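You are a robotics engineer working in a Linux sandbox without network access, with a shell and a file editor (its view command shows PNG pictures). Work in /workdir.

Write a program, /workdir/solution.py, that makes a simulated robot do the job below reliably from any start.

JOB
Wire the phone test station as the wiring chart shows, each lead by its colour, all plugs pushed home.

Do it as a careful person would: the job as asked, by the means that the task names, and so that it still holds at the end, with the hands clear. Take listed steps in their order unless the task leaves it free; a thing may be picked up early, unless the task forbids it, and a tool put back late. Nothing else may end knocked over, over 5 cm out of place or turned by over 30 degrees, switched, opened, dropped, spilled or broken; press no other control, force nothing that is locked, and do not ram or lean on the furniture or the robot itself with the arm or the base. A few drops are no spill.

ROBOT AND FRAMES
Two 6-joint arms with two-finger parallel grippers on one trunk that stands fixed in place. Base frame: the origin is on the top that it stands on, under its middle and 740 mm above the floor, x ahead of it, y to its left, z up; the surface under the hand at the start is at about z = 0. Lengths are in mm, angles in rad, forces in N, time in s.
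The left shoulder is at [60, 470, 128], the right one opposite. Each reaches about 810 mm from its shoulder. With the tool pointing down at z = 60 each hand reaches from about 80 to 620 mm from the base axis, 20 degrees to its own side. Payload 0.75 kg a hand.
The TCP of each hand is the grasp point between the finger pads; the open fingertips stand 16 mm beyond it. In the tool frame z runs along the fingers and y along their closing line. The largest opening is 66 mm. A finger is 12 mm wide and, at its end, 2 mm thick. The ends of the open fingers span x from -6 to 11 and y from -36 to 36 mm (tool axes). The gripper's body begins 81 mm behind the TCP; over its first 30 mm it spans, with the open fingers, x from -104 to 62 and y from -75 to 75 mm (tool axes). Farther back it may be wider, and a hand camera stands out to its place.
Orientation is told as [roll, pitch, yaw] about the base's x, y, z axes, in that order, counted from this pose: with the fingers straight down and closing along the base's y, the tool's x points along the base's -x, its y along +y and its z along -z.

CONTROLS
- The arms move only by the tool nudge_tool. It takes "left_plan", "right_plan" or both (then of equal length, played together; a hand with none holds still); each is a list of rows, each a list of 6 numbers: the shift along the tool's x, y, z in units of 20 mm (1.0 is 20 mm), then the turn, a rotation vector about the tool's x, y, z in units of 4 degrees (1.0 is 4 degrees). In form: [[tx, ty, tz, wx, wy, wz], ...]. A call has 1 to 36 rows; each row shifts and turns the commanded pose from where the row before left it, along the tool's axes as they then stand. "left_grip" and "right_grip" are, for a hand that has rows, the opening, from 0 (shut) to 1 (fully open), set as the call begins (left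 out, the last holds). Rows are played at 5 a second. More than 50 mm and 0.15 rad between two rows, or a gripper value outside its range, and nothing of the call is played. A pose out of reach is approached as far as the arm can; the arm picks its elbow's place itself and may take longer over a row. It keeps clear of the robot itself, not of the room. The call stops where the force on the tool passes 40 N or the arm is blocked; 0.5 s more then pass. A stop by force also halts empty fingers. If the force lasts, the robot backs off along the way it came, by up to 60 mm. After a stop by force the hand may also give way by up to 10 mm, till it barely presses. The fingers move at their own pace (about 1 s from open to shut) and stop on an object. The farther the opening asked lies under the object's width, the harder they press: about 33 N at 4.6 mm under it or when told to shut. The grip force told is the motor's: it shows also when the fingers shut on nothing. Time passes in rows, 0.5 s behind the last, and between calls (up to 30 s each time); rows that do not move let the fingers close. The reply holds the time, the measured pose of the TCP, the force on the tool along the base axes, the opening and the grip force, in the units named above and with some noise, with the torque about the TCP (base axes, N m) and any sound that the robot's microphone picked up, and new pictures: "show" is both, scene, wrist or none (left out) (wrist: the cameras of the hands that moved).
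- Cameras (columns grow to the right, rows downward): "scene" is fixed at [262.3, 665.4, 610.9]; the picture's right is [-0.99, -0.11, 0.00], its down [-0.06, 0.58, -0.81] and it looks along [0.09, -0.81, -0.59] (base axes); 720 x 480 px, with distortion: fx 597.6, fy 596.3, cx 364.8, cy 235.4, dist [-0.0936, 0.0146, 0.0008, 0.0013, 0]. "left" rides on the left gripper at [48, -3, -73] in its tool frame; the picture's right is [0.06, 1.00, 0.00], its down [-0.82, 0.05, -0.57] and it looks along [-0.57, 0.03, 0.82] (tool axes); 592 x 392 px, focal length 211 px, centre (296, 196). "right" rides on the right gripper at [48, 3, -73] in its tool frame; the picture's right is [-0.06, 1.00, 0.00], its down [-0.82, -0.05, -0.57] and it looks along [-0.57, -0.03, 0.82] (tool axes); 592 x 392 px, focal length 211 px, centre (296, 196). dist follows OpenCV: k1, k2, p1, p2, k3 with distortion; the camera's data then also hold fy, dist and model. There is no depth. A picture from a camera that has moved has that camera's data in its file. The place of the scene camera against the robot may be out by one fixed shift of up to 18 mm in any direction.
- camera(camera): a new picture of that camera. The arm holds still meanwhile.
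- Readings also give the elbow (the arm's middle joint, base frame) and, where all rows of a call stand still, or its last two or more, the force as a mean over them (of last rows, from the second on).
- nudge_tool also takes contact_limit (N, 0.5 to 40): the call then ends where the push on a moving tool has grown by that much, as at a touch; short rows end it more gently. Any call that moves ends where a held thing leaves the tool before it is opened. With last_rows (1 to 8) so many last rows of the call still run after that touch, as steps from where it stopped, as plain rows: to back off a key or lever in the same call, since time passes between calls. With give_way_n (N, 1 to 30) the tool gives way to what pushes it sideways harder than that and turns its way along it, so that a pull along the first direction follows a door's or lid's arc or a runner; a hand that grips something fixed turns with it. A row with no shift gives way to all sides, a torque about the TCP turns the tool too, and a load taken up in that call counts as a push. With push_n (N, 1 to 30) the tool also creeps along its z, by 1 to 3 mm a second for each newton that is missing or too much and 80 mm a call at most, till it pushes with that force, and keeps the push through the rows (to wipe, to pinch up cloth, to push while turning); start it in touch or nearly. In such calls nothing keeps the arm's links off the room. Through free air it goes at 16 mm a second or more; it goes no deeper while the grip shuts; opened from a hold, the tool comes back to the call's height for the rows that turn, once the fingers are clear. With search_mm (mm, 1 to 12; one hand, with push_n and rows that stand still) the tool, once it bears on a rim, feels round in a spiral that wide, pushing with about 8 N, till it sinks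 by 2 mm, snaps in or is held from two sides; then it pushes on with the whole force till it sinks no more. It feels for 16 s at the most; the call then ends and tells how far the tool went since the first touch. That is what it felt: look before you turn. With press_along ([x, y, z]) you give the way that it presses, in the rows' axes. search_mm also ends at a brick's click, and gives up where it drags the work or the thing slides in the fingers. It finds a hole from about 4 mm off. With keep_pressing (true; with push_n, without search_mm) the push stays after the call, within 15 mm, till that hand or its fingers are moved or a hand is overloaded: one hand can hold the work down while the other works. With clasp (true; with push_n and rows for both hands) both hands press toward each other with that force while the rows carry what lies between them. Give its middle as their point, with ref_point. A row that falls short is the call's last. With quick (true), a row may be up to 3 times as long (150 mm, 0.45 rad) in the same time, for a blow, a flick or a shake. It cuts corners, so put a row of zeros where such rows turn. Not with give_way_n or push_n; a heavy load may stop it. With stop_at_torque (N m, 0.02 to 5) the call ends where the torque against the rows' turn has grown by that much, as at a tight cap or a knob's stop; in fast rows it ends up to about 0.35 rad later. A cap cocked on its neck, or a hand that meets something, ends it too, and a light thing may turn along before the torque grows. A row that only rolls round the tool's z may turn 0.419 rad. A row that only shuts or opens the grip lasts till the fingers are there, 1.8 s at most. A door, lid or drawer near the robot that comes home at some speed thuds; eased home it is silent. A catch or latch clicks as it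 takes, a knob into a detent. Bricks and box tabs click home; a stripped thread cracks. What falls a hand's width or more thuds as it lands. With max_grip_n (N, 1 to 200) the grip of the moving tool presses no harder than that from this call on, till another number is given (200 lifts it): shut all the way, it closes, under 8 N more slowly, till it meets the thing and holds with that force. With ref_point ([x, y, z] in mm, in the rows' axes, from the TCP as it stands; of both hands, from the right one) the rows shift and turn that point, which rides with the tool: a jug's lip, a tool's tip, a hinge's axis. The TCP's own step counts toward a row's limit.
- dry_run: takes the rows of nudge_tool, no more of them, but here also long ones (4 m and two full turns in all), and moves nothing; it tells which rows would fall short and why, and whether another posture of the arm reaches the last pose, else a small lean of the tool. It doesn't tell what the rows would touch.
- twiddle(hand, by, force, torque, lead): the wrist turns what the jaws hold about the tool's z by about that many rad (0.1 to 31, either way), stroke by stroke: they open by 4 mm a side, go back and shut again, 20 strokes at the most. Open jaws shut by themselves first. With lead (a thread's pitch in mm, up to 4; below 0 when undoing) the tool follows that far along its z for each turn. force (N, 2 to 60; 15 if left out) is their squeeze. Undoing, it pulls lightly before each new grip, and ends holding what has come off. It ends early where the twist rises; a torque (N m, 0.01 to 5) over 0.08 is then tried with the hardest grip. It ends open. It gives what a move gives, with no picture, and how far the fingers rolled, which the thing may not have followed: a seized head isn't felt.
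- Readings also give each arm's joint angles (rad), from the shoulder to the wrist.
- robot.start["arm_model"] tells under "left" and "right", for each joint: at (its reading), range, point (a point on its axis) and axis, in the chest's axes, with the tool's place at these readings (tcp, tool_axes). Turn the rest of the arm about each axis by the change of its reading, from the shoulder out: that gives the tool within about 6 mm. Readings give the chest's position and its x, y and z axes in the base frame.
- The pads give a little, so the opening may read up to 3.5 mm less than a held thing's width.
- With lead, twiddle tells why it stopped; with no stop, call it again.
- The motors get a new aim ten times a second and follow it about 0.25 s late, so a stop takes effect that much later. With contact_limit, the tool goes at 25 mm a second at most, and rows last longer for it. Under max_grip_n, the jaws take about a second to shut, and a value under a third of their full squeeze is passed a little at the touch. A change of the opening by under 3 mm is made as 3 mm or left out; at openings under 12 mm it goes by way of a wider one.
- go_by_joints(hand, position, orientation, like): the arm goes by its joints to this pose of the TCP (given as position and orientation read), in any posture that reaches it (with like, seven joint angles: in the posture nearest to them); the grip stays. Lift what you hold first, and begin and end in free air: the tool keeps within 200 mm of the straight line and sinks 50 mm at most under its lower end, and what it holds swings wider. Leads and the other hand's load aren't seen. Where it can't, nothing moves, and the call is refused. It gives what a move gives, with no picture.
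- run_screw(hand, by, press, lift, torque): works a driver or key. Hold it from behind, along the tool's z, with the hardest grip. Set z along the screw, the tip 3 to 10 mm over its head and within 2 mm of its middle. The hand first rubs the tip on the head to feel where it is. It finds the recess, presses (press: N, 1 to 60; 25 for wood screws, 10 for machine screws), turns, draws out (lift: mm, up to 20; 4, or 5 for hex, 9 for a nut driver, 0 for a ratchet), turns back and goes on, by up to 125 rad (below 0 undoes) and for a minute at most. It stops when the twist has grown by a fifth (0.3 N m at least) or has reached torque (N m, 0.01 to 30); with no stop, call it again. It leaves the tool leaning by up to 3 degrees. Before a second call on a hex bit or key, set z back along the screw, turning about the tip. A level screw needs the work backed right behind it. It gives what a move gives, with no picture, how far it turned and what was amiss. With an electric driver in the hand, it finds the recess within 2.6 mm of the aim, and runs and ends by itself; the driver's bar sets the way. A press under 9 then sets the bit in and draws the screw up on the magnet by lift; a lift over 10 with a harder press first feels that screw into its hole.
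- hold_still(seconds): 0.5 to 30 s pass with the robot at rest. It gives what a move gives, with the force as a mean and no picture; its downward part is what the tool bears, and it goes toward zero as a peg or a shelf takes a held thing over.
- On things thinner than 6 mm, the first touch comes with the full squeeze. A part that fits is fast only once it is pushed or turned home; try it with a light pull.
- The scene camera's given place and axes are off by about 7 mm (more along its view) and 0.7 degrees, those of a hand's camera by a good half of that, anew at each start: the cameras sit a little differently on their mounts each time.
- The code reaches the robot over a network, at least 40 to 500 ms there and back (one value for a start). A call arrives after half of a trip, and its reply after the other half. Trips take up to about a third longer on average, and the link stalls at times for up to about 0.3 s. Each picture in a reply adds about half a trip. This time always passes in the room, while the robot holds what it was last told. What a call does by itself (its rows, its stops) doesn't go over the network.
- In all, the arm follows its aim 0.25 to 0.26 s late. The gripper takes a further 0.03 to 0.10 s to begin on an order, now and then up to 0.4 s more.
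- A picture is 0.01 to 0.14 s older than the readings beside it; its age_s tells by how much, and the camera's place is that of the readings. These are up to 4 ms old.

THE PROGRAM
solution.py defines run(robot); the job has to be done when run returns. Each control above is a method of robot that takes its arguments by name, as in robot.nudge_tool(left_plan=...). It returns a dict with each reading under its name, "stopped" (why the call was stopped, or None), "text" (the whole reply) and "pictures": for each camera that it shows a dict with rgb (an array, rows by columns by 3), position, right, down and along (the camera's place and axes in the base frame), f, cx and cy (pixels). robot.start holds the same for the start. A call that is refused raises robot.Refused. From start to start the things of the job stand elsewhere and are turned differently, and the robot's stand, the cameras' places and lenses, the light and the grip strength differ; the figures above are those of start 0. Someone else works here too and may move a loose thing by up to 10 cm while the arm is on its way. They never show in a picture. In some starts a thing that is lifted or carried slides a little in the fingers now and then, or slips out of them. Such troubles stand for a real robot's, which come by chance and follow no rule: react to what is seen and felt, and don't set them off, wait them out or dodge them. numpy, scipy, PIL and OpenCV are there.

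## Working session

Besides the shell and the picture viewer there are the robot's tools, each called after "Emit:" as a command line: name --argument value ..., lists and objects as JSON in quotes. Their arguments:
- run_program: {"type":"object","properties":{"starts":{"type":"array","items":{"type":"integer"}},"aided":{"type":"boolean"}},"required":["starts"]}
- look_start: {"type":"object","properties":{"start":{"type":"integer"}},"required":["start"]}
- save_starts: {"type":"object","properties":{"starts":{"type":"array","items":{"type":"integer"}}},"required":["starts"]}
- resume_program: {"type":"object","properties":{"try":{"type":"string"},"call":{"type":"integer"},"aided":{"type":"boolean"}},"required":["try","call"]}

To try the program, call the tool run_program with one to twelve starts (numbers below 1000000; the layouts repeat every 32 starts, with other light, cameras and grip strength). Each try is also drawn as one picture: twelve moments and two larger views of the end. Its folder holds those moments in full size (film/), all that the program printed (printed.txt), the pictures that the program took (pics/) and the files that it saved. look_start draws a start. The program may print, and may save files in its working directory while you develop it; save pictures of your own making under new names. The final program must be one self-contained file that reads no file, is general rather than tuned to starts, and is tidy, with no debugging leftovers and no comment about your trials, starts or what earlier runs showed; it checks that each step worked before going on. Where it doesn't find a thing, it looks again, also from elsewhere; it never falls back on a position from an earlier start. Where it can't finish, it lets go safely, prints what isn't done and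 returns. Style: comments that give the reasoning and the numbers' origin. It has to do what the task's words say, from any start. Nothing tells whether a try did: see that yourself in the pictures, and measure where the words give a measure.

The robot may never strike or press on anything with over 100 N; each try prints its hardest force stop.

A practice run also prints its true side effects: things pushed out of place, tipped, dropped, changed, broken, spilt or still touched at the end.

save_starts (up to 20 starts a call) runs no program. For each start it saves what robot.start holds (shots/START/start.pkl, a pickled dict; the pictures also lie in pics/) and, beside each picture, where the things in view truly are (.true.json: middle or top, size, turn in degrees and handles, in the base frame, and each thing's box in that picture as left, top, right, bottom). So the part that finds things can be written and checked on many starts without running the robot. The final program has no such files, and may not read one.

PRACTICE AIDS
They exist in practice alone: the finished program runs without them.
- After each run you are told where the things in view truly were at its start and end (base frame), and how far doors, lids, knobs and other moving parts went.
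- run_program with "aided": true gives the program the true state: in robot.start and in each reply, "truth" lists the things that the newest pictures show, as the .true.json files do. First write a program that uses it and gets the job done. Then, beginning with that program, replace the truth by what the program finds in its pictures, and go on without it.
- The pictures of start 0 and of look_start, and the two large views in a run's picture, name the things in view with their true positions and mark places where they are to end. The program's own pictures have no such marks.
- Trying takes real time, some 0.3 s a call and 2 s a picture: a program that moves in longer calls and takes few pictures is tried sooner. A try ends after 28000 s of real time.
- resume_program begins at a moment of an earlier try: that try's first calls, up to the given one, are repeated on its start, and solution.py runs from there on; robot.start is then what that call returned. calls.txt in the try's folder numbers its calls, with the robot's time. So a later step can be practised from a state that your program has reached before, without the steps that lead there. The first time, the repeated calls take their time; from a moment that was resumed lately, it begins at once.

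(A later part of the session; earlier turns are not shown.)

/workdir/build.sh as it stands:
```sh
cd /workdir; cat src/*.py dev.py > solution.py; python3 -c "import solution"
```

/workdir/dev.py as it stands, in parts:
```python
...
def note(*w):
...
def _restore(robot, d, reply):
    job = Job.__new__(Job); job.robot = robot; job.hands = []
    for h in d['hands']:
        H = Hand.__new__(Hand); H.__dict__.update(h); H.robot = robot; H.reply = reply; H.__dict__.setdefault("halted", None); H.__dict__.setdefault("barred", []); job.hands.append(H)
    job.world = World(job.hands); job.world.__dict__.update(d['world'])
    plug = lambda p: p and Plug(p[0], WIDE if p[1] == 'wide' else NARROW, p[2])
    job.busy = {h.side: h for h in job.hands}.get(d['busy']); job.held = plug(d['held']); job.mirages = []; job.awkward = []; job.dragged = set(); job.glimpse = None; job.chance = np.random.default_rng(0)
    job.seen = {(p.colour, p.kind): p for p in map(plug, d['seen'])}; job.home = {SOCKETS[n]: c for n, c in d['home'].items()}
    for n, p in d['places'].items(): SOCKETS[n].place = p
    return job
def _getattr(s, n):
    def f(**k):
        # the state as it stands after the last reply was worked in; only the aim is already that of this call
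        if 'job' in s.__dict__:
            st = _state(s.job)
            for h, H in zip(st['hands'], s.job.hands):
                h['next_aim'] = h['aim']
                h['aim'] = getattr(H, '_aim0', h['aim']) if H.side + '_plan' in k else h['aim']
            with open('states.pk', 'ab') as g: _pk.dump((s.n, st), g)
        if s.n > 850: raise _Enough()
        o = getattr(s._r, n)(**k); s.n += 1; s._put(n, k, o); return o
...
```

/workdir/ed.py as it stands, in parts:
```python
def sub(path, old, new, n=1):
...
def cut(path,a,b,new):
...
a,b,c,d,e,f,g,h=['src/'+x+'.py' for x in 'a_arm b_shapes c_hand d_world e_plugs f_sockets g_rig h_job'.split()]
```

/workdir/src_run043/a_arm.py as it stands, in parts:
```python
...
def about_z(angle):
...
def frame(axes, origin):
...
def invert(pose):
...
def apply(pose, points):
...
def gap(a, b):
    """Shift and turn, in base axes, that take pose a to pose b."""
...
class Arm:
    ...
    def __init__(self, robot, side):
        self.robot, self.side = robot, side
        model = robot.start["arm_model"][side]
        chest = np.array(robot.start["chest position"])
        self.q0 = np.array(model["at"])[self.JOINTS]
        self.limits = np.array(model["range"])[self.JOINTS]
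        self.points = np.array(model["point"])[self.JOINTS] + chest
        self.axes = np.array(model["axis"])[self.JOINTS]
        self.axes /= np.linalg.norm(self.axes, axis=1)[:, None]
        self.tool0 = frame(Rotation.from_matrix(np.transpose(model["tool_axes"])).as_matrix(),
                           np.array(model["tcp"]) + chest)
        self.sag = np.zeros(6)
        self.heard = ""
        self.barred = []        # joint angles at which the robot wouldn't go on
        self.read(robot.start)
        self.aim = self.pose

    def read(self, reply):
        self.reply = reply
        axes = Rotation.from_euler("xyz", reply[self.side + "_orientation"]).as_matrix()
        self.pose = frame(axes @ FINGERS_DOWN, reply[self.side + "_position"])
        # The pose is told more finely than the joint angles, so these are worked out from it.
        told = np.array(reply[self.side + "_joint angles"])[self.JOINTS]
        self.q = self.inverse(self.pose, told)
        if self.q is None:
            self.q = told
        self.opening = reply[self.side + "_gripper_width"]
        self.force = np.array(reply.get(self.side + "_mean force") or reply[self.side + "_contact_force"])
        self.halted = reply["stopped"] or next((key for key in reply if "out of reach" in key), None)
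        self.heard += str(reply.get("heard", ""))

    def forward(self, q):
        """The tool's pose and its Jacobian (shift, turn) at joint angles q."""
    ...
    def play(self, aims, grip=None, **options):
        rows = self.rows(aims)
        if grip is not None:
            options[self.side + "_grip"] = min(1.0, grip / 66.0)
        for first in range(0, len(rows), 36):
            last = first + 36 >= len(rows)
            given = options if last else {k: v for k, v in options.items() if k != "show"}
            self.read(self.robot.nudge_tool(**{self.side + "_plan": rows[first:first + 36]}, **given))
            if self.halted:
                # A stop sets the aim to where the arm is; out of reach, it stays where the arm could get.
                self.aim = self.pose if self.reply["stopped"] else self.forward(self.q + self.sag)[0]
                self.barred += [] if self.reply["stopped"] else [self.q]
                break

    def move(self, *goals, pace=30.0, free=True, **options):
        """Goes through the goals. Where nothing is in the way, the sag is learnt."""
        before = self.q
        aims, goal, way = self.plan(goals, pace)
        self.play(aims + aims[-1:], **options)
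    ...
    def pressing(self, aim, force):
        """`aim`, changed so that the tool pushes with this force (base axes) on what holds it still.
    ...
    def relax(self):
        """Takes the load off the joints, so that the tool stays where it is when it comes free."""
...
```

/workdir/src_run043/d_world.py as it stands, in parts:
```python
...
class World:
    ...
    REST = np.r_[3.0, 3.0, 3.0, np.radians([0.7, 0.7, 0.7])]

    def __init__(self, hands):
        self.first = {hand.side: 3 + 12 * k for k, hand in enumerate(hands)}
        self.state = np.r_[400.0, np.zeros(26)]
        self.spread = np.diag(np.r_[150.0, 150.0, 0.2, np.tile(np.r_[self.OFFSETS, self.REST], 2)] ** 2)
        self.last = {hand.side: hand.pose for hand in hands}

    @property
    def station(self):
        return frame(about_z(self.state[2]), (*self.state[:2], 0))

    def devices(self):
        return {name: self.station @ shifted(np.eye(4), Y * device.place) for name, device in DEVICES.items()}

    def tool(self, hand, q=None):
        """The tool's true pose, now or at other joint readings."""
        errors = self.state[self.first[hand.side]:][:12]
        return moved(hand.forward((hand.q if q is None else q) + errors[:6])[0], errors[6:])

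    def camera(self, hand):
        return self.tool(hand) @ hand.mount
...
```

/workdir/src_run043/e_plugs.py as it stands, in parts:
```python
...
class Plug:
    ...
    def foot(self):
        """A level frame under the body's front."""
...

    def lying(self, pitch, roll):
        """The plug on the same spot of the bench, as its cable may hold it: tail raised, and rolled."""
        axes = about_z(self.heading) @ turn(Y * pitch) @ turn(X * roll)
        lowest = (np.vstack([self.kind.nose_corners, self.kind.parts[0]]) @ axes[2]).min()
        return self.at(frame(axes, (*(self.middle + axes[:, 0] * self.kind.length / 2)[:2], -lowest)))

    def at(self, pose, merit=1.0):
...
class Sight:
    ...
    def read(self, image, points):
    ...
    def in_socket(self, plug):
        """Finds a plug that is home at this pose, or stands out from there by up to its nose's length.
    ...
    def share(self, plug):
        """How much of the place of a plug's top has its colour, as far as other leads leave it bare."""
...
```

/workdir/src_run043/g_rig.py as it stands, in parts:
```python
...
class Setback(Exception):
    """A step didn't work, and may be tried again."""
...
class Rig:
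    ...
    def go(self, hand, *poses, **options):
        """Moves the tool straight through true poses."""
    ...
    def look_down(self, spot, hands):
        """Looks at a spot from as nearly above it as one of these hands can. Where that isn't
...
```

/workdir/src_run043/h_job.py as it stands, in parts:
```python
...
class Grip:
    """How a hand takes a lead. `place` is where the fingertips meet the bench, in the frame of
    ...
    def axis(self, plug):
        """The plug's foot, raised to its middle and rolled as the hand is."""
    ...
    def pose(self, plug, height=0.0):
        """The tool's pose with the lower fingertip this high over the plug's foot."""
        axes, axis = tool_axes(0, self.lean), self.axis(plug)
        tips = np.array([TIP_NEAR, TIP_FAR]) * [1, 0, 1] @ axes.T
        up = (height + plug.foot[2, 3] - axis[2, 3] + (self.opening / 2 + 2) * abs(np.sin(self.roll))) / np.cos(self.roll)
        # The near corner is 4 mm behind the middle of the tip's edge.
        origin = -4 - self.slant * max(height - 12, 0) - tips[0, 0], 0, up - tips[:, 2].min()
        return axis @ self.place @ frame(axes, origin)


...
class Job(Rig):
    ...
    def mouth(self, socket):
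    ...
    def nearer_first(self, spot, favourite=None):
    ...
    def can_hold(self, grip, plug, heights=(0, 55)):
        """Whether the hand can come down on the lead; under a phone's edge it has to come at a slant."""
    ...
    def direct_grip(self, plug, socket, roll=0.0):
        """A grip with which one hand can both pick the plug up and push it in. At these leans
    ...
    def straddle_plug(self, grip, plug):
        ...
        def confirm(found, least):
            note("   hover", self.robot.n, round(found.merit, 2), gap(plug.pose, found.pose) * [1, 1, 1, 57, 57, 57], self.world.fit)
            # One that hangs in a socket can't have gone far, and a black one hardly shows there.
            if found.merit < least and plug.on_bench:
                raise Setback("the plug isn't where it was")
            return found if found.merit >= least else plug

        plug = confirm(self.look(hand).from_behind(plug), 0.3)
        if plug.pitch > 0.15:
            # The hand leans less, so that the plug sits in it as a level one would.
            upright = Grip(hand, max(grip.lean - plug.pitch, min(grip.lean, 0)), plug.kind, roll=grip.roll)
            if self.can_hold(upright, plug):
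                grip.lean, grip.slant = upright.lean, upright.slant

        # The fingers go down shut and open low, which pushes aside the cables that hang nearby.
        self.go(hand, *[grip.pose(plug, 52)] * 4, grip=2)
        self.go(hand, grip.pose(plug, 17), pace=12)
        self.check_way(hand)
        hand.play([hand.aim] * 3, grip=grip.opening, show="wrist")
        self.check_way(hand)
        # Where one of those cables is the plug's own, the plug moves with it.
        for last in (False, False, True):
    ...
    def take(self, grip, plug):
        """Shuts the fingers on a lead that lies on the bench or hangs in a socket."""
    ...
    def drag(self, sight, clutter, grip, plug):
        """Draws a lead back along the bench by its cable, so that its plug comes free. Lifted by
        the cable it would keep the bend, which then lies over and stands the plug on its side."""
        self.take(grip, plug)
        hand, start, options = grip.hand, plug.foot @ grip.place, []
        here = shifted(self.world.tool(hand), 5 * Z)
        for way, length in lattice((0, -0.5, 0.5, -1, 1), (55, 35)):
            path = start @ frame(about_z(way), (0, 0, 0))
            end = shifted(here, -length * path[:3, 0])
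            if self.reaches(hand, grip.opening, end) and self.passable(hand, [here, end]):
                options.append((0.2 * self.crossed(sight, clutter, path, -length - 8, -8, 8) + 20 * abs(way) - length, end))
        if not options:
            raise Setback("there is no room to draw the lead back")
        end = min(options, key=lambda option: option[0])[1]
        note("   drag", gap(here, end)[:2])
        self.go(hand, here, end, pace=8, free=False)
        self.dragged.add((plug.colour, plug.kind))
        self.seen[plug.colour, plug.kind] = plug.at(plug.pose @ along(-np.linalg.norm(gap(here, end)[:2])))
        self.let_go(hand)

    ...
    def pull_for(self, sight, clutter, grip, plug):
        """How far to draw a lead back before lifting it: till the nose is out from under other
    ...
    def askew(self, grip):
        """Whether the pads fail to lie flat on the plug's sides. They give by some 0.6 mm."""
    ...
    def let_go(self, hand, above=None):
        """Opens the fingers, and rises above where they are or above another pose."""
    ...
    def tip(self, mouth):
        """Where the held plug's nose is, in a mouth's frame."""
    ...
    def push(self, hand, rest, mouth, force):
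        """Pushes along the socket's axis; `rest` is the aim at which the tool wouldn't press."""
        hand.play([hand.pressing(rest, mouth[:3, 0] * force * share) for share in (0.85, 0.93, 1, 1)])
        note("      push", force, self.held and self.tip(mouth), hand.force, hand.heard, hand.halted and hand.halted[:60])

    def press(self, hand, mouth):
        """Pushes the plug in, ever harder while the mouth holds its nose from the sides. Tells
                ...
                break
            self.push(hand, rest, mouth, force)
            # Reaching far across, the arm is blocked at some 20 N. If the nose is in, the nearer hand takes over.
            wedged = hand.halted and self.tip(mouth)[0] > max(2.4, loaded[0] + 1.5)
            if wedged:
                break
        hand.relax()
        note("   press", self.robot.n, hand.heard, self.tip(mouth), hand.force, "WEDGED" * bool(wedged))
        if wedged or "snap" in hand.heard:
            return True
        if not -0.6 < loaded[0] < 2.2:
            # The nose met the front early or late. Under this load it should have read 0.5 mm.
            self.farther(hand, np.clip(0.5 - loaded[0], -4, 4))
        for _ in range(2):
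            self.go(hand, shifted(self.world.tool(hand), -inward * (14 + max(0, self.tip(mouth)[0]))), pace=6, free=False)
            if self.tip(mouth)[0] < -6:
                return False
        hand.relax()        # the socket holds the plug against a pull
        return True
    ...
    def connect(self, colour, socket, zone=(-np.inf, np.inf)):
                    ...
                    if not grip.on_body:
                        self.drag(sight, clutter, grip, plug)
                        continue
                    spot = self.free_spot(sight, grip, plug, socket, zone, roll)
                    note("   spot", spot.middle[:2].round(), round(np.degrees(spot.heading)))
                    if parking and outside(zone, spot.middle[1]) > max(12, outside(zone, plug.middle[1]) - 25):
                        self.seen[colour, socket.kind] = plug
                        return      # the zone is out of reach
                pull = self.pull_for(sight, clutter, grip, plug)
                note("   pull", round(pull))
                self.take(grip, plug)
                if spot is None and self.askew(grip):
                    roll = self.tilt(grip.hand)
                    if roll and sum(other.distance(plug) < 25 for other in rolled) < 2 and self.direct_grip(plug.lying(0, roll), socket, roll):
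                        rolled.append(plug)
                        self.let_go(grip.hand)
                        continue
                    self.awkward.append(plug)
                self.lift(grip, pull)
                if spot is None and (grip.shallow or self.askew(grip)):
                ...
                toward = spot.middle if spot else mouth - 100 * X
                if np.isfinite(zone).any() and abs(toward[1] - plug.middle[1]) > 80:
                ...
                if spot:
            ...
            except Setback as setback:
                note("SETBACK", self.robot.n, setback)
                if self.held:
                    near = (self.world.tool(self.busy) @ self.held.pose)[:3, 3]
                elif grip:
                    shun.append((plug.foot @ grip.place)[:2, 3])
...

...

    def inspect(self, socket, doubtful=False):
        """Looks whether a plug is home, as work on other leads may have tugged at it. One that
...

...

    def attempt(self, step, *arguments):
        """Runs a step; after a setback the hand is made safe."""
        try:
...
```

```bash
cd /workdir && cat ed.py
python3 - <<'E'
from ed import *
sub(a,'''        self.heard = ""
        self.barred''','''        self.heard = ""
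        self.latched = 0        # plugs heard to snap in, less those heard to pop out
        self.barred''')
sub(a,'''        self.heard += str(reply.get("heard", ""))
''','''        sound = str(reply.get("heard", ""))
        self.heard += sound
        self.latched += sound.count("snap") - sound.count("pop")
''')
sub(a,'''                self.barred += [] if self.reply["stopped"] else [self.q]
                break
''','''                self.barred += [] if self.reply["stopped"] else [self.q]
                break
        # Sag and friction make up 33 mm at most. Farther off with no load, the robot has dropped its old aim.
        if np.linalg.norm(gap(self.aim, self.pose)[:3]) > 45 and np.linalg.norm(self.force) < 6:
            self.aim = self.forward(self.q + self.sag)[0]
            note("RESYNC", self.robot.n)
''')
sub(h,'''        """Pushes along the socket's axis; `rest` is the aim at which the tool wouldn't press."""
        hand.play([hand.pressing(rest, mouth[:3, 0] * force * share) for share in (0.85, 0.93, 1, 1)])
''','''        """Pushes along the socket's axis; `rest` is the aim at which the tool wouldn't press. The push is
        eased at its end, as an aim left over 80 mm off the tool (some 21 N) may be dropped with no notice."""
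        forces = [force * share for share in (0.85, 0.93, 1, 1, 1)] + [min(force, 15)] * 2
        hand.play([hand.pressing(rest, mouth[:3, 0] * force) for force in forces])
''')
sub(h,'''        up = (height + plug.foot[2, 3] - axis[2, 3] + (self.opening / 2 + 2) * abs(np.sin(self.roll))) / np.cos(self.roll)
''','''        dip = (self.opening / 2 + 2) * abs(np.sin(self.roll))       # of the lower finger, which the bench stops
        up = (height + max(plug.foot[2, 3], dip) - axis[2, 3]) / np.cos(self.roll)
''')
E
grep -n "foot\[2" src/*.py
```

```text
def sub(path, old, new, n=1):
    s=open(path).read(); assert s.count(old)==n,(path,old,s.count(old)); open(path,'w').write(s.replace(old,new))
def cut(path,a,b,new):
    s=open(path).read(); assert s.count(a)==1,(a,s.count(a)); i=s.index(a); j=s.index(b,i) if b else len(s); open(path,'w').write(s[:i]+new+s[j:])
a,b,c,d,e,f,g,h=['src/'+x+'.py' for x in 'a_arm b_shapes c_hand d_world e_plugs f_sockets g_rig h_job'.split()]
src/e_plugs.py:55:        return self.foot[2, 3] < 20
src/h_job.py:29:        return plug.foot @ frame(turn(X * self.roll), Z * (plug.middle[2] - plug.foot[2, 3]))
src/h_job.py:36:        up = (height + max(plug.foot[2, 3], dip) - axis[2, 3]) / np.cos(self.roll)
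```

```bash
cd /workdir && python3 - <<'E'
from ed import *
sub(h,'''        dip = (self.opening / 2 + 2) * abs(np.sin(self.roll))       # of the lower finger, which the bench stops
        up = (height + max(plug.foot[2, 3], dip) - axis[2, 3]) / np.cos(self.roll)
''','''        # A rolled hand has to stay higher, as its lower finger meets the bench first.
        rise = max(0, (self.opening / 2 + 2) * abs(np.sin(self.roll)) - max(plug.foot[2, 3], 0))
        up = (height + rise + plug.foot[2, 3] - axis[2, 3]) / np.cos(self.roll)
''')
sub(e,'''    def lying(self, pitch, roll):''','''    @property
    def roll(self):
        """By how much it is rolled about its length, whichever face is up."""
        return np.arctan(self.pose[2, 1] / self.pose[2, 2])

    def lying(self, pitch, roll):''')
sub(h,'''        if plug.pitch > 0.15:
            # The hand leans less, so that the plug sits in it as a level one would.
            upright = Grip(hand, max(grip.lean - plug.pitch, min(grip.lean, 0)), plug.kind, roll=grip.roll)
            if self.can_hold(upright, plug):
                grip.lean, grip.slant = upright.lean, upright.slant
''','''        # Over a raised tail the hand leans less, so that the plug sits in it as a level one would.
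        lean = max(grip.lean - plug.pitch, min(grip.lean, 0)) if plug.pitch > 0.15 else grip.lean
        # A plug that was tilted may have settled since.
        roll = np.clip(plug.roll, -0.7, 0.7) * (abs(plug.roll) > 0.25) if grip.roll and plug.merit > 0.8 else grip.roll
        for fitted in (Grip(hand, lean, plug.kind, roll=roll), Grip(hand, grip.lean, plug.kind, roll=roll)):
            if self.can_hold(fitted, plug):
                grip.lean, grip.roll, grip.slant = fitted.lean, fitted.roll, fitted.slant
                break
''')
sub(h,'''                self.take(grip, plug)
                if spot is None and self.askew(grip):
''','''                self.take(grip, plug)
                roll = roll if self.askew(grip) else grip.tilted
                if spot is None and self.askew(grip):
''') if 0 else 0
sub(h,'''                note("SETBACK", self.robot.n, setback)
                if self.held:
''','''                note("SETBACK", self.robot.n, setback)
                roll = 0.0
                if self.held:
''')
sub(h,'''                pull = self.pull_for(sight, clutter, grip, plug)
                note("   pull", round(pull))
                self.take(grip, plug)
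''','''                pull, level = self.pull_for(sight, clutter, grip, plug), not grip.roll
                note("   pull", round(pull))
                self.take(grip, plug)
                if level and not self.askew(grip):
                    roll = 0.0
''')
cut(h,'    def inspect(self, socket, doubtful=False):','    def attempt(','''    def missing(self):
        """By how many the snaps heard, less the pops, fall short of the plugs that are taken to be home."""
        return len(self.home) - sum(hand.latched for hand in self.hands)

    def inspect(self, socket, doubtful=False):
        """Looks whether a plug is home, as work on other leads may have tugged at it. One that
        stands out, or never snapped, is pushed again. Tells whether all was well."""
        plugs, shares = [], []
        for shift in ((0, 0, 0), (-25, 25, 0), (-25, -25, 0)):
            spot = apply(self.mouth(socket), -12 * X)
            sight = self.look_down(spot + shift, self.nearer_first(spot))
            seated = Plug(self.home[socket], socket.kind, self.mouth(socket))
            plug = sight.in_socket(seated)
            plugs.append(plug.at(invert(seated.pose) @ plug.pose, plug.merit))
            shares.append(sight.share(seated))
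            note("inspect", self.robot.n, socket.name, round(plug.merit, 2), round(-plugs[-1].pose[0, 3], 1), round(np.degrees(plug.heading)), sight.share(seated), self.world.fit)
            if plug.merit > 0.65:
                break
        plug, wary = max(plugs, key=lambda plug: plug.merit), self.missing() > 0
        # A black plug hardly shows before a dark device, but it fills over 0.95 of its place; shadow fills up to 0.8.
        if plug.merit < 0.4 and any(share is not None and share < (0.88 if wary else 0.6) for share in shares):
            del self.home[socket]
            return False
        # A plug that is home shows its body 0 to 1.3 mm before the mouth, and up to 1.7 where its tail hangs.
        if wary:
            doubtful |= plug.merit < 0.6 or plug.pose[0, 3] < -1.3
        if not doubtful and (plug.merit < 0.4 or plug.pose[0, 3] > -1.7 and abs(plug.heading) < 0.09):
            return True
        self.push_again(plug.at(self.mouth(socket) @ plug.pose), socket)
        return False

    def push_again(self, plug, socket):
        """Takes a plug that hangs in its socket, sets it straight and pushes it home."""
        grip = self.direct_grip(plug, socket)
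        if grip is None:
            raise Setback("no hand can take the plug in its socket")
        hand = grip.hand
        self.take(grip, plug)
        self.held = None        # whatever happens, it is to be left in the socket
        mouth = self.mouth(socket)
        straighten = frame(about_z(self.world.state[2] - plug.heading), (0, 0, 0))
        self.go(hand, mouth @ straighten @ invert(mouth) @ self.world.tool(hand), pace=3, free=False)
        rest = hand.aim
        for force in (8, 16, 22, 27, 31):
            if force < 25 or self.missing() > 0:
                self.push(hand, rest, mouth, force)
        hand.relax()
        self.let_go(hand)

''')
sub(h,'''        if wedged or "snap" in hand.heard:
            return True
''','''        if (wedged or "snap" in hand.heard) and "pop" not in hand.heard:
            return True
''')
s=open('dev.py').read()
s=s.replace('''H.__dict__.setdefault("barred", []);''','''H.__dict__.setdefault("barred", []); H.__dict__.setdefault("latched", 0 if job.hands else len(d["home"]));''')
open('dev.py','w').write(s)
E
sed -n '/def run(self)/,$p' src/h_job.py
```

```text
    def run(self):
        sound = []
        if any(self.attempt(self.survey) for _ in range(2)):
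            order = self.sort_out()
            for _ in range(5):
                for colour in order:
                    for socket in self.attempt(self.ends, colour) or []:
                        self.attempt(self.connect, colour, socket)
                sound = [socket for socket in SOCKETS.values() if socket in self.home and self.attempt(self.inspect, socket)]
                if len(sound) == len(SOCKETS):
                    break
        self.attempt(self.call, None)
        for colour, names in WIRING.items():
            for name in names:
                if SOCKETS[name] not in sound:
                    print(f"Not done: the {colour} lead isn't seen to be home in {name}.")
        print("home", len(self.home), "calls", self.robot.n)  # DEV
```

```bash
cd /workdir && python3 - <<'E'
from ed import *
sub(h,'''        if (wedged or "snap" in hand.heard) and "pop" not in hand.heard:''','''        if (wedged or "snap" in hand.heard) and self.tip(mouth)[0] > 0:''')
E
python3 show.py 43 216 50,53,69,71,98,278 
```

```text
(no output)
```

View /workdir/view/a.png

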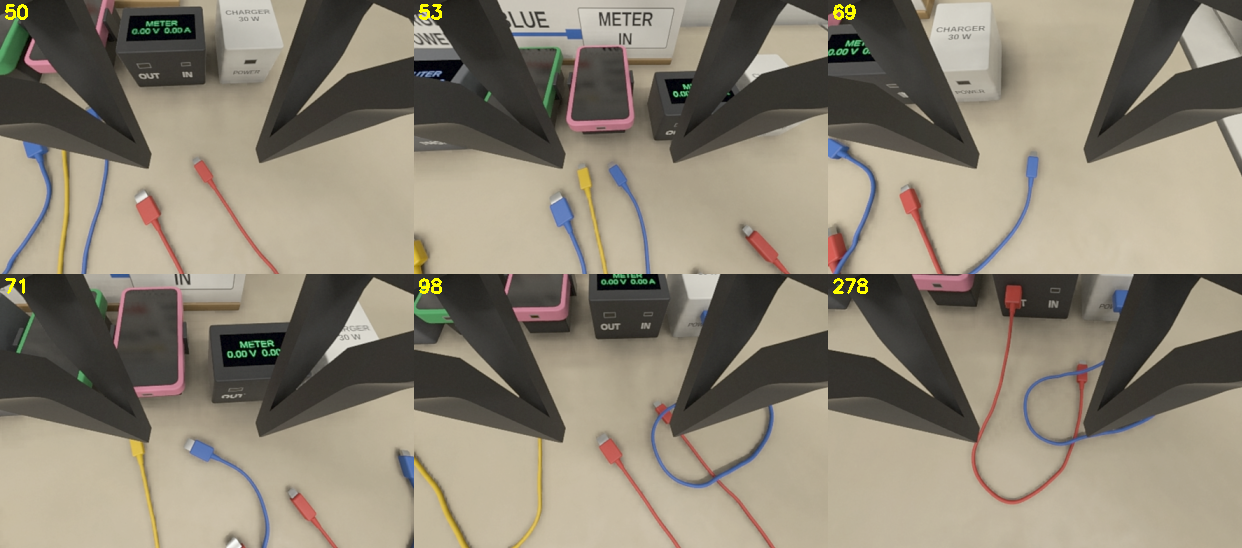

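```bash
cd /workdir && sed -i 's/if s.n > 850:/if s.n > 700:/' dev.py && sh build.sh && cp -r src src_run044 && python3 -m pyflakes solution.py 2>/dev/null | head; python3 -c "import ast;ast.parse(open('solution.py').read())"
```

```text
(no output)
```

Emit:
run_program --starts '[230,231,232,233,234,235,237,238,239,241,248,228]' --aided true

```text
start 230: the program ran to its end; ended at 665 s after 286 calls; force stops 0; side effects: none; picture: runs/044_start230/film.png
truly, at the start (base frame, mm): yellow test lead middle [172.0, 192.0, 2.0]; wide yellow plug middle [294.0, 184.0, 5.0], turned -110.0 degrees; narrow yellow plug middle [268.0, 119.0, 4.0], turned -110.0 degrees; black test lead middle [159.0, 291.0, 2.0]; wide black plug middle [280.0, 294.0, 5.0], turned -105.0 degrees; narrow black plug middle [261.0, 227.0, 4.0], turned -105.0 degrees; red test lead middle [199.0, -122.0, 2.0]; wide red plug middle [320.0, -111.0, 5.0], turned -101.0 degrees; narrow red plug middle [305.0, -179.0, 4.0], turned -101.0 degrees; blue test lead middle [255.0, 22.0, 2.0]; wide blue plug middle [376.0, 24.0, 5.0], turned -106.0 degrees; narrow blue plug middle [355.0, -43.0, 4.0], turned -106.0 degrees; wiring chart middle [611.0, 11.0, 162.0], turned -93.0 degrees
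truly, at the end (base frame, mm): yellow test lead middle [276.0, 294.0, 22.0]; wide yellow plug middle [380.0, 248.0, 40.0], turned -90.0 degrees; narrow yellow plug middle [379.0, 335.0, 40.0], turned -90.0 degrees; black test lead middle [274.0, 97.0, 20.0]; wide black plug middle [380.0, 192.0, 40.0], turned -90.0 degrees; narrow black plug middle [379.0, 1.0, 40.0], turned -92.0 degrees; red test lead middle [290.0, 6.0, 33.0]; wide red plug middle [380.0, -91.0, 40.0], turned -90.0 degrees; narrow red plug middle [379.0, 100.0, 39.0], turned -90.0 degrees; blue test lead middle [275.0, -173.0, 20.0]; wide blue plug middle [380.0, -215.0, 40.0], turned -90.0 degrees; narrow blue plug middle [379.0, -139.0, 40.0], turned -90.0 degrees
home 8 calls 286

start 231: the program ran to its end; ended at 596 s after 274 calls; force stops 0; side effects: none; picture: runs/044_start231/film.png
truly, at the start (base frame, mm): yellow test lead middle [180.0, 164.0, 2.0]; wide yellow plug middle [298.0, 135.0, 5.0], turned -120.0 degrees; narrow yellow plug middle [262.0, 76.0, 4.0], turned -120.0 degrees; black test lead middle [162.0, 299.0, 2.0]; wide black plug middle [283.0, 299.0, 5.0], turned -107.0 degrees; narrow black plug middle [262.0, 232.0, 4.0], turned -107.0 degrees; red test lead middle [46.0, -215.0, 2.0]; wide red plug middle [137.0, -135.0, 5.0], turned -66.0 degrees; narrow red plug middle [165.0, -200.0, 4.0], turned -66.0 degrees; blue test lead middle [165.0, -74.0, 2.0]; wide blue plug middle [281.0, -39.0, 5.0], turned -90.0 degrees; narrow blue plug middle [280.0, -109.0, 4.0], turned -90.0 degrees; wiring chart middle [576.0, 58.0, 162.0], turned -91.0 degrees
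truly, at the end (base frame, mm): yellow test lead middle [226.0, 241.0, 22.0]; wide yellow plug middle [330.0, 198.0, 40.0], turned -90.0 degrees; narrow yellow plug middle [329.0, 285.0, 40.0], turned -90.0 degrees; black test lead middle [224.0, 45.0, 19.0]; wide black plug middle [330.0, 142.0, 39.0], turned -90.0 degrees; narrow black plug middle [329.0, -50.0, 40.0], turned -90.0 degrees; red test lead middle [241.0, -47.0, 29.0]; wide red plug middle [330.0, -141.0, 40.0], turned -91.0 degrees; narrow red plug middle [329.0, 50.0, 40.0], turned -90.0 degrees; blue test lead middle [225.0, -223.0, 21.0]; wide blue plug middle [330.0, -265.0, 40.0], turned -90.0 degrees; narrow blue plug middle [329.0, -189.0, 40.0], turned -90.0 degrees
home 8 calls 274

start 232: the program ran to its end; ended at 785 s after 341 calls; force stops 0; side effects: none; picture: runs/044_start232/film.png
truly, at the start (base frame, mm): yellow test lead middle [216.0, 73.0, 2.0]; wide yellow plug middle [318.0, 139.0, 5.0], turned -74.0 degrees; narrow yellow plug middle [336.0, 71.0, 4.0], turned -74.0 degrees; black test lead middle [212.0, 303.0, 2.0]; wide black plug middle [332.0, 283.0, 5.0], turned -116.0 degrees; narrow black plug middle [301.0, 221.0, 4.0], turned -116.0 degrees; red test lead middle [84.0, -99.0, 4.0]; wide red plug middle [208.0, -78.0, 5.0], turned -98.0 degrees; narrow red plug middle [189.0, -151.0, 5.0], turned -97.0 degrees; blue test lead middle [183.0, -89.0, 2.0]; wide blue plug middle [257.0, 9.0, 5.0], turned -53.0 degrees; narrow blue plug middle [295.0, -50.0, 4.0], turned -53.0 degrees; wiring chart middle [591.0, 62.0, 162.0], turned -90.0 degrees; yellow cloth middle [332.0, 673.0, 25.0], its own corners [[373.0, 561.0, 3.0],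 [357.0, 669.0, 11.0], [219.0, 748.0, 3.0], [417.0, 737.0, 3.0]], 27% lying open
truly, at the end (base frame, mm): yellow test lead middle [276.0, 289.0, 21.0]; wide yellow plug middle [380.0, 248.0, 40.0], turned -90.0 degrees; narrow yellow plug middle [379.0, 335.0, 40.0], turned -89.0 degrees; black test lead middle [274.0, 96.0, 20.0]; wide black plug middle [380.0, 192.0, 40.0], turned -90.0 degrees; narrow black plug middle [379.0, 0.0, 40.0], turned -91.0 degrees; red test lead middle [296.0, 3.0, 21.0]; wide red plug middle [380.0, -91.0, 39.0], turned -90.0 degrees; narrow red plug middle [379.0, 100.0, 40.0], turned -88.0 degrees; blue test lead middle [275.0, -185.0, 20.0]; wide blue plug middle [380.0, -215.0, 39.0], turned -90.0 degrees; narrow blue plug middle [379.0, -139.0, 40.0], turned -90.0 degrees
home 8 calls 341

start 233: the program ran to its end; ended at 688 s after 328 calls; force stops 0; side effects: none; picture: runs/044_start233/film.png
truly, at the start (base frame, mm): yellow test lead middle [127.0, 196.0, 2.0]; wide yellow plug middle [247.0, 178.0, 5.0], turned -115.0 degrees; narrow yellow plug middle [216.0, 116.0, 4.0], turned -115.0 degrees; black test lead middle [144.0, 282.0, 2.0]; wide black plug middle [263.0, 306.0, 5.0], turned -95.0 degrees; narrow black plug middle [255.0, 237.0, 4.0], turned -95.0 degrees; red test lead middle [182.0, -106.0, 2.0]; wide red plug middle [299.0, -75.0, 5.0], turned -92.0 degrees; narrow red plug middle [296.0, -144.0, 4.0], turned -92.0 degrees; blue test lead middle [182.0, 72.0, 2.0]; wide blue plug middle [303.0, 98.0, 5.0], turned -97.0 degrees; narrow blue plug middle [293.0, 29.0, 4.0], turned -97.0 degrees; wiring chart middle [550.0, 128.0, 162.0], turned -88.0 degrees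; power bank shell middle [265.0, -825.0, 17.0], turned 0.0 degrees
truly, at the end (base frame, mm): yellow test lead middle [226.0, 292.0, 22.0]; wide yellow plug middle [330.0, 248.0, 40.0], turned -90.0 degrees; narrow yellow plug middle [329.0, 335.0, 40.0], turned -90.0 degrees; black test lead middle [224.0, 96.0, 19.0]; wide black plug middle [330.0, 192.0, 40.0], turned -90.0 degrees; narrow black plug middle [329.0, 0.0, 40.0], turned -91.0 degrees; red test lead middle [242.0, 4.0, 31.0]; wide red plug middle [330.0, -91.0, 40.0], turned -91.0 degrees; narrow red plug middle [329.0, 100.0, 41.0], turned -90.0 degrees; blue test lead middle [225.0, -182.0, 21.0]; wide blue plug middle [330.0, -215.0, 40.0], turned -90.0 degrees; narrow blue plug middle [329.0, -139.0, 40.0], turned -90.0 degrees; yellow cloth middle [282.0, 673.0, 25.0], its own corners [[323.0, 561.0, 3.0], [307.0, 669.0, 11.0], [169.0, 748.0, 3.0], [367.0, 737.0, 3.0]], 27% lying open; wiring chart middle [550.0, 128.0, 162.0], turned -88.0 degrees
home 8 calls 328

start 234: the program ran to its end; ended at 670 s after 304 calls; force stops 0; side effects: none; picture: runs/044_start234/film.png
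truly, at the start (base frame, mm): yellow test lead middle [197.0, -11.0, 3.0]; wide yellow plug middle [309.0, 38.0, 5.0], turned -84.0 degrees; narrow yellow plug middle [316.0, -32.0, 4.0], turned -84.0 degrees; black test lead middle [209.0, 206.0, 2.0]; wide black plug middle [327.0, 179.0, 5.0], turned -120.0 degrees; narrow black plug middle [292.0, 119.0, 4.0], turned -120.0 degrees; red test lead middle [186.0, -163.0, 2.0]; wide red plug middle [304.0, -193.0, 5.0], turned -121.0 degrees; narrow red plug middle [266.0, -253.0, 4.0], turned -121.0 degrees; blue test lead middle [137.0, -39.0, 2.0]; wide blue plug middle [257.0, -19.0, 5.0], turned -98.0 degrees; narrow blue plug middle [246.0, -89.0, 4.0], turned -98.0 degrees; wiring chart middle [625.0, 16.0, 162.0], turned -93.0 degrees
truly, at the end (base frame, mm): yellow test lead middle [276.0, 184.0, 22.0]; wide yellow plug middle [380.0, 148.0, 40.0], turned -90.0 degrees; narrow yellow plug middle [379.0, 235.0, 40.0], turned -88.0 degrees; black test lead middle [273.0, -4.0, 21.0]; wide black plug middle [380.0, 92.0, 40.0], turned -90.0 degrees; narrow black plug middle [379.0, -99.0, 40.0], turned -92.0 degrees; red test lead middle [295.0, -97.0, 23.0]; wide red plug middle [380.0, -190.0, 40.0], turned -92.0 degrees; narrow red plug middle [379.0, 0.0, 40.0], turned -88.0 degrees; blue test lead middle [275.0, -269.0, 22.0]; wide blue plug middle [380.0, -314.0, 40.0], turned -92.0 degrees; narrow blue plug middle [379.0, -239.0, 40.0], turned -90.0 degrees
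home 8 calls 304

start 235: the program ran to its end; ended at 749 s after 356 calls; force stops 0; side effects: none; picture: runs/044_start235/film.png
truly, at the start (base frame, mm): yellow test lead middle [181.0, 160.0, 2.0]; wide yellow plug middle [297.0, 125.0, 5.0], turned -123.0 degrees; narrow yellow plug middle [258.0, 67.0, 4.0], turned -124.0 degrees; black test lead middle [135.0, 269.0, 2.0]; wide black plug middle [254.0, 295.0, 5.0], turned -94.0 degrees; narrow black plug middle [247.0, 225.0, 4.0], turned -94.0 degrees; red test lead middle [118.0, -177.0, 3.0]; wide red plug middle [236.0, -167.0, 5.0], turned -99.0 degrees; narrow red plug middle [229.0, -229.0, 4.0], turned -102.0 degrees; blue test lead middle [127.0, -91.0, 4.0]; wide blue plug middle [224.0, -19.0, 5.0], turned -69.0 degrees; narrow blue plug middle [248.0, -84.0, 4.0], turned -71.0 degrees; wiring chart middle [534.0, 56.0, 162.0], turned -90.0 degrees; yellow cloth middle [282.0, 623.0, 25.0], its own corners [[323.0, 511.0, 3.0], [307.0, 619.0, 11.0], [169.0, 698.0, 3.0], [367.0, 687.0, 3.0]], 27% lying open
truly, at the end (base frame, mm): yellow test lead middle [226.0, 239.0, 22.0]; wide yellow plug middle [330.0, 198.0, 40.0], turned -90.0 degrees; narrow yellow plug middle [329.0, 285.0, 40.0], turned -90.0 degrees; black test lead middle [224.0, 46.0, 20.0]; wide black plug middle [330.0, 142.0, 40.0], turned -90.0 degrees; narrow black plug middle [329.0, -50.0, 40.0], turned -90.0 degrees; red test lead middle [240.0, -48.0, 30.0]; wide red plug middle [330.0, -141.0, 40.0], turned -91.0 degrees; narrow red plug middle [329.0, 50.0, 39.0], turned -90.0 degrees; blue test lead middle [226.0, -218.0, 22.0]; wide blue plug middle [330.0, -265.0, 40.0], turned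 -90.0 degrees; narrow blue plug middle [329.0, -189.0, 40.0], turned -90.0 degrees; yellow cloth middle [282.0, 623.0, 25.0], its own corners [[323.0, 511.0, 3.0], [307.0, 619.0, 11.0], [169.0, 698.0, 3.0], [367.0, 687.0, 3.0]], 27% lying open
home 8 calls 356

start 237: the program ran to its end; ended at 739 s after 334 calls; force stops 0; side effects: none; picture: runs/044_start237/film.png
truly, at the start (base frame, mm): yellow test lead middle [147.0, 3.0, 2.0]; wide yellow plug middle [236.0, 86.0, 5.0], turned -64.0 degrees; narrow yellow plug middle [266.0, 23.0, 4.0], turned -64.0 degrees; black test lead middle [143.0, 205.0, 2.0]; wide black plug middle [245.0, 271.0, 5.0], turned -74.0 degrees; narrow black plug middle [263.0, 203.0, 4.0], turned -74.0 degrees; red test lead middle [183.0, -148.0, 3.0]; wide red plug middle [301.0, -187.0, 5.0], turned -121.0 degrees; narrow red plug middle [256.0, -238.0, 4.0], turned -125.0 degrees; blue test lead middle [185.0, -85.0, 3.0]; wide blue plug middle [308.0, -65.0, 5.0], turned -97.0 degrees; narrow blue plug middle [293.0, -128.0, 4.0], turned -95.0 degrees; wiring chart middle [550.0, 73.0, 162.0], turned -92.0 degrees; yellow cloth middle [282.0, 623.0, 25.0], its own corners [[323.0, 511.0, 3.0], [307.0, 619.0, 11.0], [169.0, 698.0, 3.0], [367.0, 687.0, 3.0]], 27% lying open
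truly, at the end (base frame, mm): yellow test lead middle [226.0, 235.0, 22.0]; wide yellow plug middle [330.0, 198.0, 40.0], turned -90.0 degrees; narrow yellow plug middle [329.0, 285.0, 41.0], turned -90.0 degrees; black test lead middle [224.0, 45.0, 20.0]; wide black plug middle [330.0, 142.0, 39.0], turned -90.0 degrees; narrow black plug middle [329.0, -50.0, 40.0], turned -91.0 degrees; red test lead middle [246.0, -48.0, 23.0]; wide red plug middle [330.0, -141.0, 40.0], turned -90.0 degrees; narrow red plug middle [329.0, 50.0, 40.0], turned -88.0 degrees; blue test lead middle [225.0, -225.0, 22.0]; wide blue plug middle [330.0, -265.0, 41.0], turned -90.0 degrees; narrow blue plug middle [329.0, -189.0, 40.0], turned -89.0 degrees; yellow cloth middle [282.0, 623.0, 25.0], its own corners [[323.0, 511.0, 3.0], [307.0, 619.0, 11.0], [169.0, 698.0, 3.0], [367.0, 687.0, 3.0]], 27% lying open
home 8 calls 334

start 238: the program ran to its end; ended at 624 s after 279 calls; force stops 0; side effects: none; picture: runs/044_start238/film.png
truly, at the start (base frame, mm): yellow test lead middle [129.0, 165.0, 2.0]; wide yellow plug middle [250.0, 145.0, 5.0], turned -110.0 degrees; narrow yellow plug middle [218.0, 85.0, 4.0], turned -117.0 degrees; black test lead middle [103.0, 294.0, 2.0]; wide black plug middle [239.0, 284.0, 5.0], turned -101.0 degrees; narrow black plug middle [183.0, 231.0, 4.0], turned -101.0 degrees; red test lead middle [108.0, -196.0, 2.0]; wide red plug middle [208.0, -127.0, 5.0], turned -72.0 degrees; narrow red plug middle [228.0, -194.0, 4.0], turned -72.0 degrees; blue test lead middle [196.0, 1.0, 2.0]; wide blue plug middle [315.0, -28.0, 5.0], turned -120.0 degrees; narrow blue plug middle [278.0, -87.0, 4.0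], turned -120.0 degrees; wiring chart middle [575.0, 6.0, 162.0], turned -89.0 degrees; yellow cloth middle [282.0, 623.0, 25.0], its own corners [[323.0, 511.0, 3.0], [307.0, 619.0, 11.0], [169.0, 698.0, 3.0], [367.0, 687.0, 3.0]], 27% lying open
truly, at the end (base frame, mm): yellow test lead middle [226.0, 240.0, 22.0]; wide yellow plug middle [330.0, 198.0, 40.0], turned -91.0 degrees; narrow yellow plug middle [329.0, 285.0, 41.0], turned -91.0 degrees; black test lead middle [224.0, 46.0, 20.0]; wide black plug middle [330.0, 142.0, 40.0], turned -90.0 degrees; narrow black plug middle [329.0, -50.0, 40.0], turned -91.0 degrees; red test lead middle [242.0, -47.0, 28.0]; wide red plug middle [330.0, -141.0, 40.0], turned -91.0 degrees; narrow red plug middle [329.0, 50.0, 40.0], turned -90.0 degrees; blue test lead middle [225.0, -221.0, 21.0]; wide blue plug middle [330.0, -265.0, 39.0], turned -91.0 degrees; narrow blue plug middle [329.0, -189.0, 40.0], turned -90.0 degrees; yellow cloth middle [282.0, 623.0, 25.0], its own corners [[323.0, 511.0, 3.0], [307.0, 619.0, 11.0], [169.0, 698.0, 3.0], [367.0, 687.0, 3.0]], 27% lying open
home 8 calls 279

start 239: the program ran to its end; ended at 758 s after 337 calls; force stops 0; side effects: none; picture: runs/044_start239/film.png
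truly, at the start (base frame, mm): yellow test lead middle [70.0, 112.0, 2.0]; wide yellow plug middle [192.0, 107.0, 5.0], turned -109.0 degrees; narrow yellow plug middle [168.0, 41.0, 4.0], turned -109.0 degrees; black test lead middle [136.0, 254.0, 2.0]; wide black plug middle [235.0, 325.0, 5.0], turned -71.0 degrees; narrow black plug middle [256.0, 259.0, 4.0], turned -71.0 degrees; red test lead middle [11.0, -122.0, 3.0]; wide red plug middle [131.0, -118.0, 5.0], turned -106.0 degrees; narrow red plug middle [114.0, -190.0, 4.0], turned -106.0 degrees; blue test lead middle [111.0, -113.0, 2.0]; wide blue plug middle [203.0, -35.0, 5.0], turned -71.0 degrees; narrow blue plug middle [232.0, -100.0, 4.0], turned -67.0 degrees; wiring chart middle [516.0, -37.0, 162.0], turned -92.0 degrees; yellow cloth middle [232.0, 623.0, 25.0], its own corners [[273.0, 511.0, 3.0], [257.0, 619.0, 11.0], [119.0, 698.0, 3.0], [317.0, 687.0, 3.0]], 27% lying open
truly, at the end (base frame, mm): yellow test lead middle [176.0, 243.0, 23.0]; wide yellow plug middle [280.0, 198.0, 40.0], turned -90.0 degrees; narrow yellow plug middle [279.0, 285.0, 40.0], turned -90.0 degrees; black test lead middle [174.0, 48.0, 20.0]; wide black plug middle [280.0, 142.0, 41.0], turned -90.0 degrees; narrow black plug middle [279.0, -50.0, 40.0], turned -91.0 degrees; red test lead middle [195.0, -49.0, 24.0]; wide red plug middle [280.0, -141.0, 40.0], turned -90.0 degrees; narrow red plug middle [279.0, 49.0, 40.0], turned -86.0 degrees; blue test lead middle [176.0, -234.0, 23.0]; wide blue plug middle [280.0, -265.0, 41.0], turned -90.0 degrees; narrow blue plug middle [279.0, -190.0, 40.0], turned -89.0 degrees
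home 8 calls 337

start 241: the program ran to its end; ended at 645 s after 304 calls; force stops 0; side effects: none; picture: runs/044_start241/film.png
truly, at the start (base frame, mm): yellow test lead middle [231.0, 125.0, 3.0]; wide yellow plug middle [336.0, 96.0, 5.0], turned -125.0 degrees; narrow yellow plug middle [329.0, 44.0, 4.0], turned -119.0 degrees; black test lead middle [244.0, 202.0, 3.0]; wide black plug middle [368.0, 218.0, 5.0], turned -94.0 degrees; narrow black plug middle [351.0, 159.0, 4.0], turned -96.0 degrees; red test lead middle [171.0, -107.0, 2.0]; wide red plug middle [292.0, -93.0, 5.0], turned -100.0 degrees; narrow red plug middle [279.0, -161.0, 4.0], turned -100.0 degrees; blue test lead middle [232.0, -104.0, 3.0]; wide blue plug middle [324.0, -43.0, 5.0], turned -60.0 degrees; narrow blue plug middle [358.0, -105.0, 4.0], turned -60.0 degrees; wiring chart middle [670.0, -73.0, 162.0], turned -88.0 degrees
truly, at the end (base frame, mm): yellow test lead middle [326.0, 194.0, 22.0]; wide yellow plug middle [430.0, 148.0, 40.0], turned -90.0 degrees; narrow yellow plug middle [429.0, 235.0, 40.0], turned -90.0 degrees; black test lead middle [324.0, -3.0, 18.0]; wide black plug middle [430.0, 92.0, 40.0], turned -90.0 degrees; narrow black plug middle [429.0, -100.0, 40.0], turned -91.0 degrees; red test lead middle [345.0, -98.0, 24.0]; wide red plug middle [430.0, -191.0, 40.0], turned -90.0 degrees; narrow red plug middle [429.0, 0.0, 40.0], turned -90.0 degrees; blue test lead middle [325.0, -276.0, 21.0]; wide blue plug middle [430.0, -315.0, 40.0], turned -90.0 degrees; narrow blue plug middle [429.0, -239.0, 40.0], turned -90.0 degrees; yellow cloth middle [381.0, 573.0, 25.0], its own corners [[423.0, 461.0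, 3.0], [407.0, 569.0, 11.0], [269.0, 648.0, 3.0], [467.0, 637.0, 3.0]], 27% lying open
home 8 calls 304

start 248: the program ran to its end; ended at 1637 s after 701 calls; force stops 1, the hardest at 41 N; side effects: none; picture: runs/044_start248/film.png
truly, at the start (base frame, mm): yellow test lead middle [252.0, 36.0, 3.0]; wide yellow plug middle [330.0, 130.0, 5.0], turned -57.0 degrees; narrow yellow plug middle [368.0, 71.0, 4.0], turned -57.0 degrees; black test lead middle [243.0, 307.0, 2.0]; wide black plug middle [360.0, 270.0, 5.0], turned -125.0 degrees; narrow black plug middle [317.0, 214.0, 4.0], turned -125.0 degrees; red test lead middle [205.0, -233.0, 2.0]; wide red plug middle [286.0, -143.0, 5.0], turned -59.0 degrees; narrow red plug middle [321.0, -204.0, 4.0], turned -59.0 degrees; blue test lead middle [272.0, -54.0, 4.0]; wide blue plug middle [363.0, -6.0, 5.0], turned -60.0 degrees; narrow blue plug middle [397.0, -67.0, 4.0], turned -60.0 degrees; wiring chart middle [658.0, 72.0, 162.0], turned -92.0 degrees; yellow cloth middle [381.0, 623.0, 25.0], its own corners [[423.0, 511.0, 3.0], [407.0, 619.0, 11.0], [269.0, 698.0, 3.0], [467.0, 687.0, 3.0]], 27% lying open
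truly, at the end (base frame, mm): yellow test lead middle [326.0, 250.0, 21.0]; wide yellow plug middle [430.0, 198.0, 40.0], turned -90.0 degrees; narrow yellow plug middle [429.0, 285.0, 40.0], turned -90.0 degrees; black test lead middle [206.0, -26.0, 9.0]; wide black plug middle [229.0, 43.0, 9.0], turned -11.0 degrees; narrow black plug middle [320.0, -35.0, 7.0], turned -95.0 degrees; red test lead middle [284.0, 106.0, 13.0]; wide red plug middle [329.0, 234.0, 5.0], turned -26.0 degrees; narrow red plug middle [428.0, 54.0, 40.0], turned -103.0 degrees; blue test lead middle [334.0, -210.0, 21.0]; wide blue plug middle [430.0, -265.0, 39.0], turned -91.0 degrees; narrow blue plug middle [429.0, -189.0, 40.0], turned -90.0 degrees; wiring chart middle [658.0, 72.0, 162.0], turned -92.0 degrees
cut short

start 228: the program ran to its end; ended at 779 s after 392 calls; force stops 0; side effects: none; picture: runs/044_start228/film.png
truly, at the start (base frame, mm): yellow test lead middle [147.0, 99.0, 2.0]; wide yellow plug middle [266.0, 124.0, 5.0], turned -95.0 degrees; narrow yellow plug middle [258.0, 55.0, 4.0], turned -95.0 degrees; black test lead middle [173.0, 273.0, 2.0]; wide black plug middle [287.0, 316.0, 5.0], turned -86.0 degrees; narrow black plug middle [290.0, 246.0, 4.0], turned -86.0 degrees; red test lead middle [168.0, -203.0, 2.0]; wide red plug middle [285.0, -171.0, 5.0], turned -92.0 degrees; narrow red plug middle [282.0, -241.0, 4.0], turned -92.0 degrees; blue test lead middle [78.0, 83.0, 3.0]; wide blue plug middle [199.0, 82.0, 5.0], turned -108.0 degrees; narrow blue plug middle [177.0, 14.0, 4.0], turned -105.0 degrees; wiring chart middle [575.0, 80.0, 162.0], turned -92.0 degrees; yellow cloth middle [282.0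, 623.0, 25.0], its own corners [[323.0, 511.0, 3.0], [307.0, 619.0, 11.0], [169.0, 698.0, 3.0], [367.0, 687.0, 3.0]], 27% lying open
truly, at the end (base frame, mm): yellow test lead middle [225.0, 243.0, 21.0]; wide yellow plug middle [330.0, 198.0, 40.0], turned -91.0 degrees; narrow yellow plug middle [329.0, 285.0, 40.0], turned -90.0 degrees; black test lead middle [224.0, 46.0, 18.0]; wide black plug middle [330.0, 142.0, 39.0], turned -90.0 degrees; narrow black plug middle [329.0, -50.0, 40.0], turned -91.0 degrees; red test lead middle [244.0, -49.0, 24.0]; wide red plug middle [330.0, -141.0, 40.0], turned -91.0 degrees; narrow red plug middle [329.0, 50.0, 40.0], turned -90.0 degrees; blue test lead middle [226.0, -219.0, 22.0]; wide blue plug middle [330.0, -265.0, 40.0], turned -90.0 degrees; narrow blue plug middle [329.0, -189.0, 41.0], turned -90.0 degrees
home 8 calls 392
```

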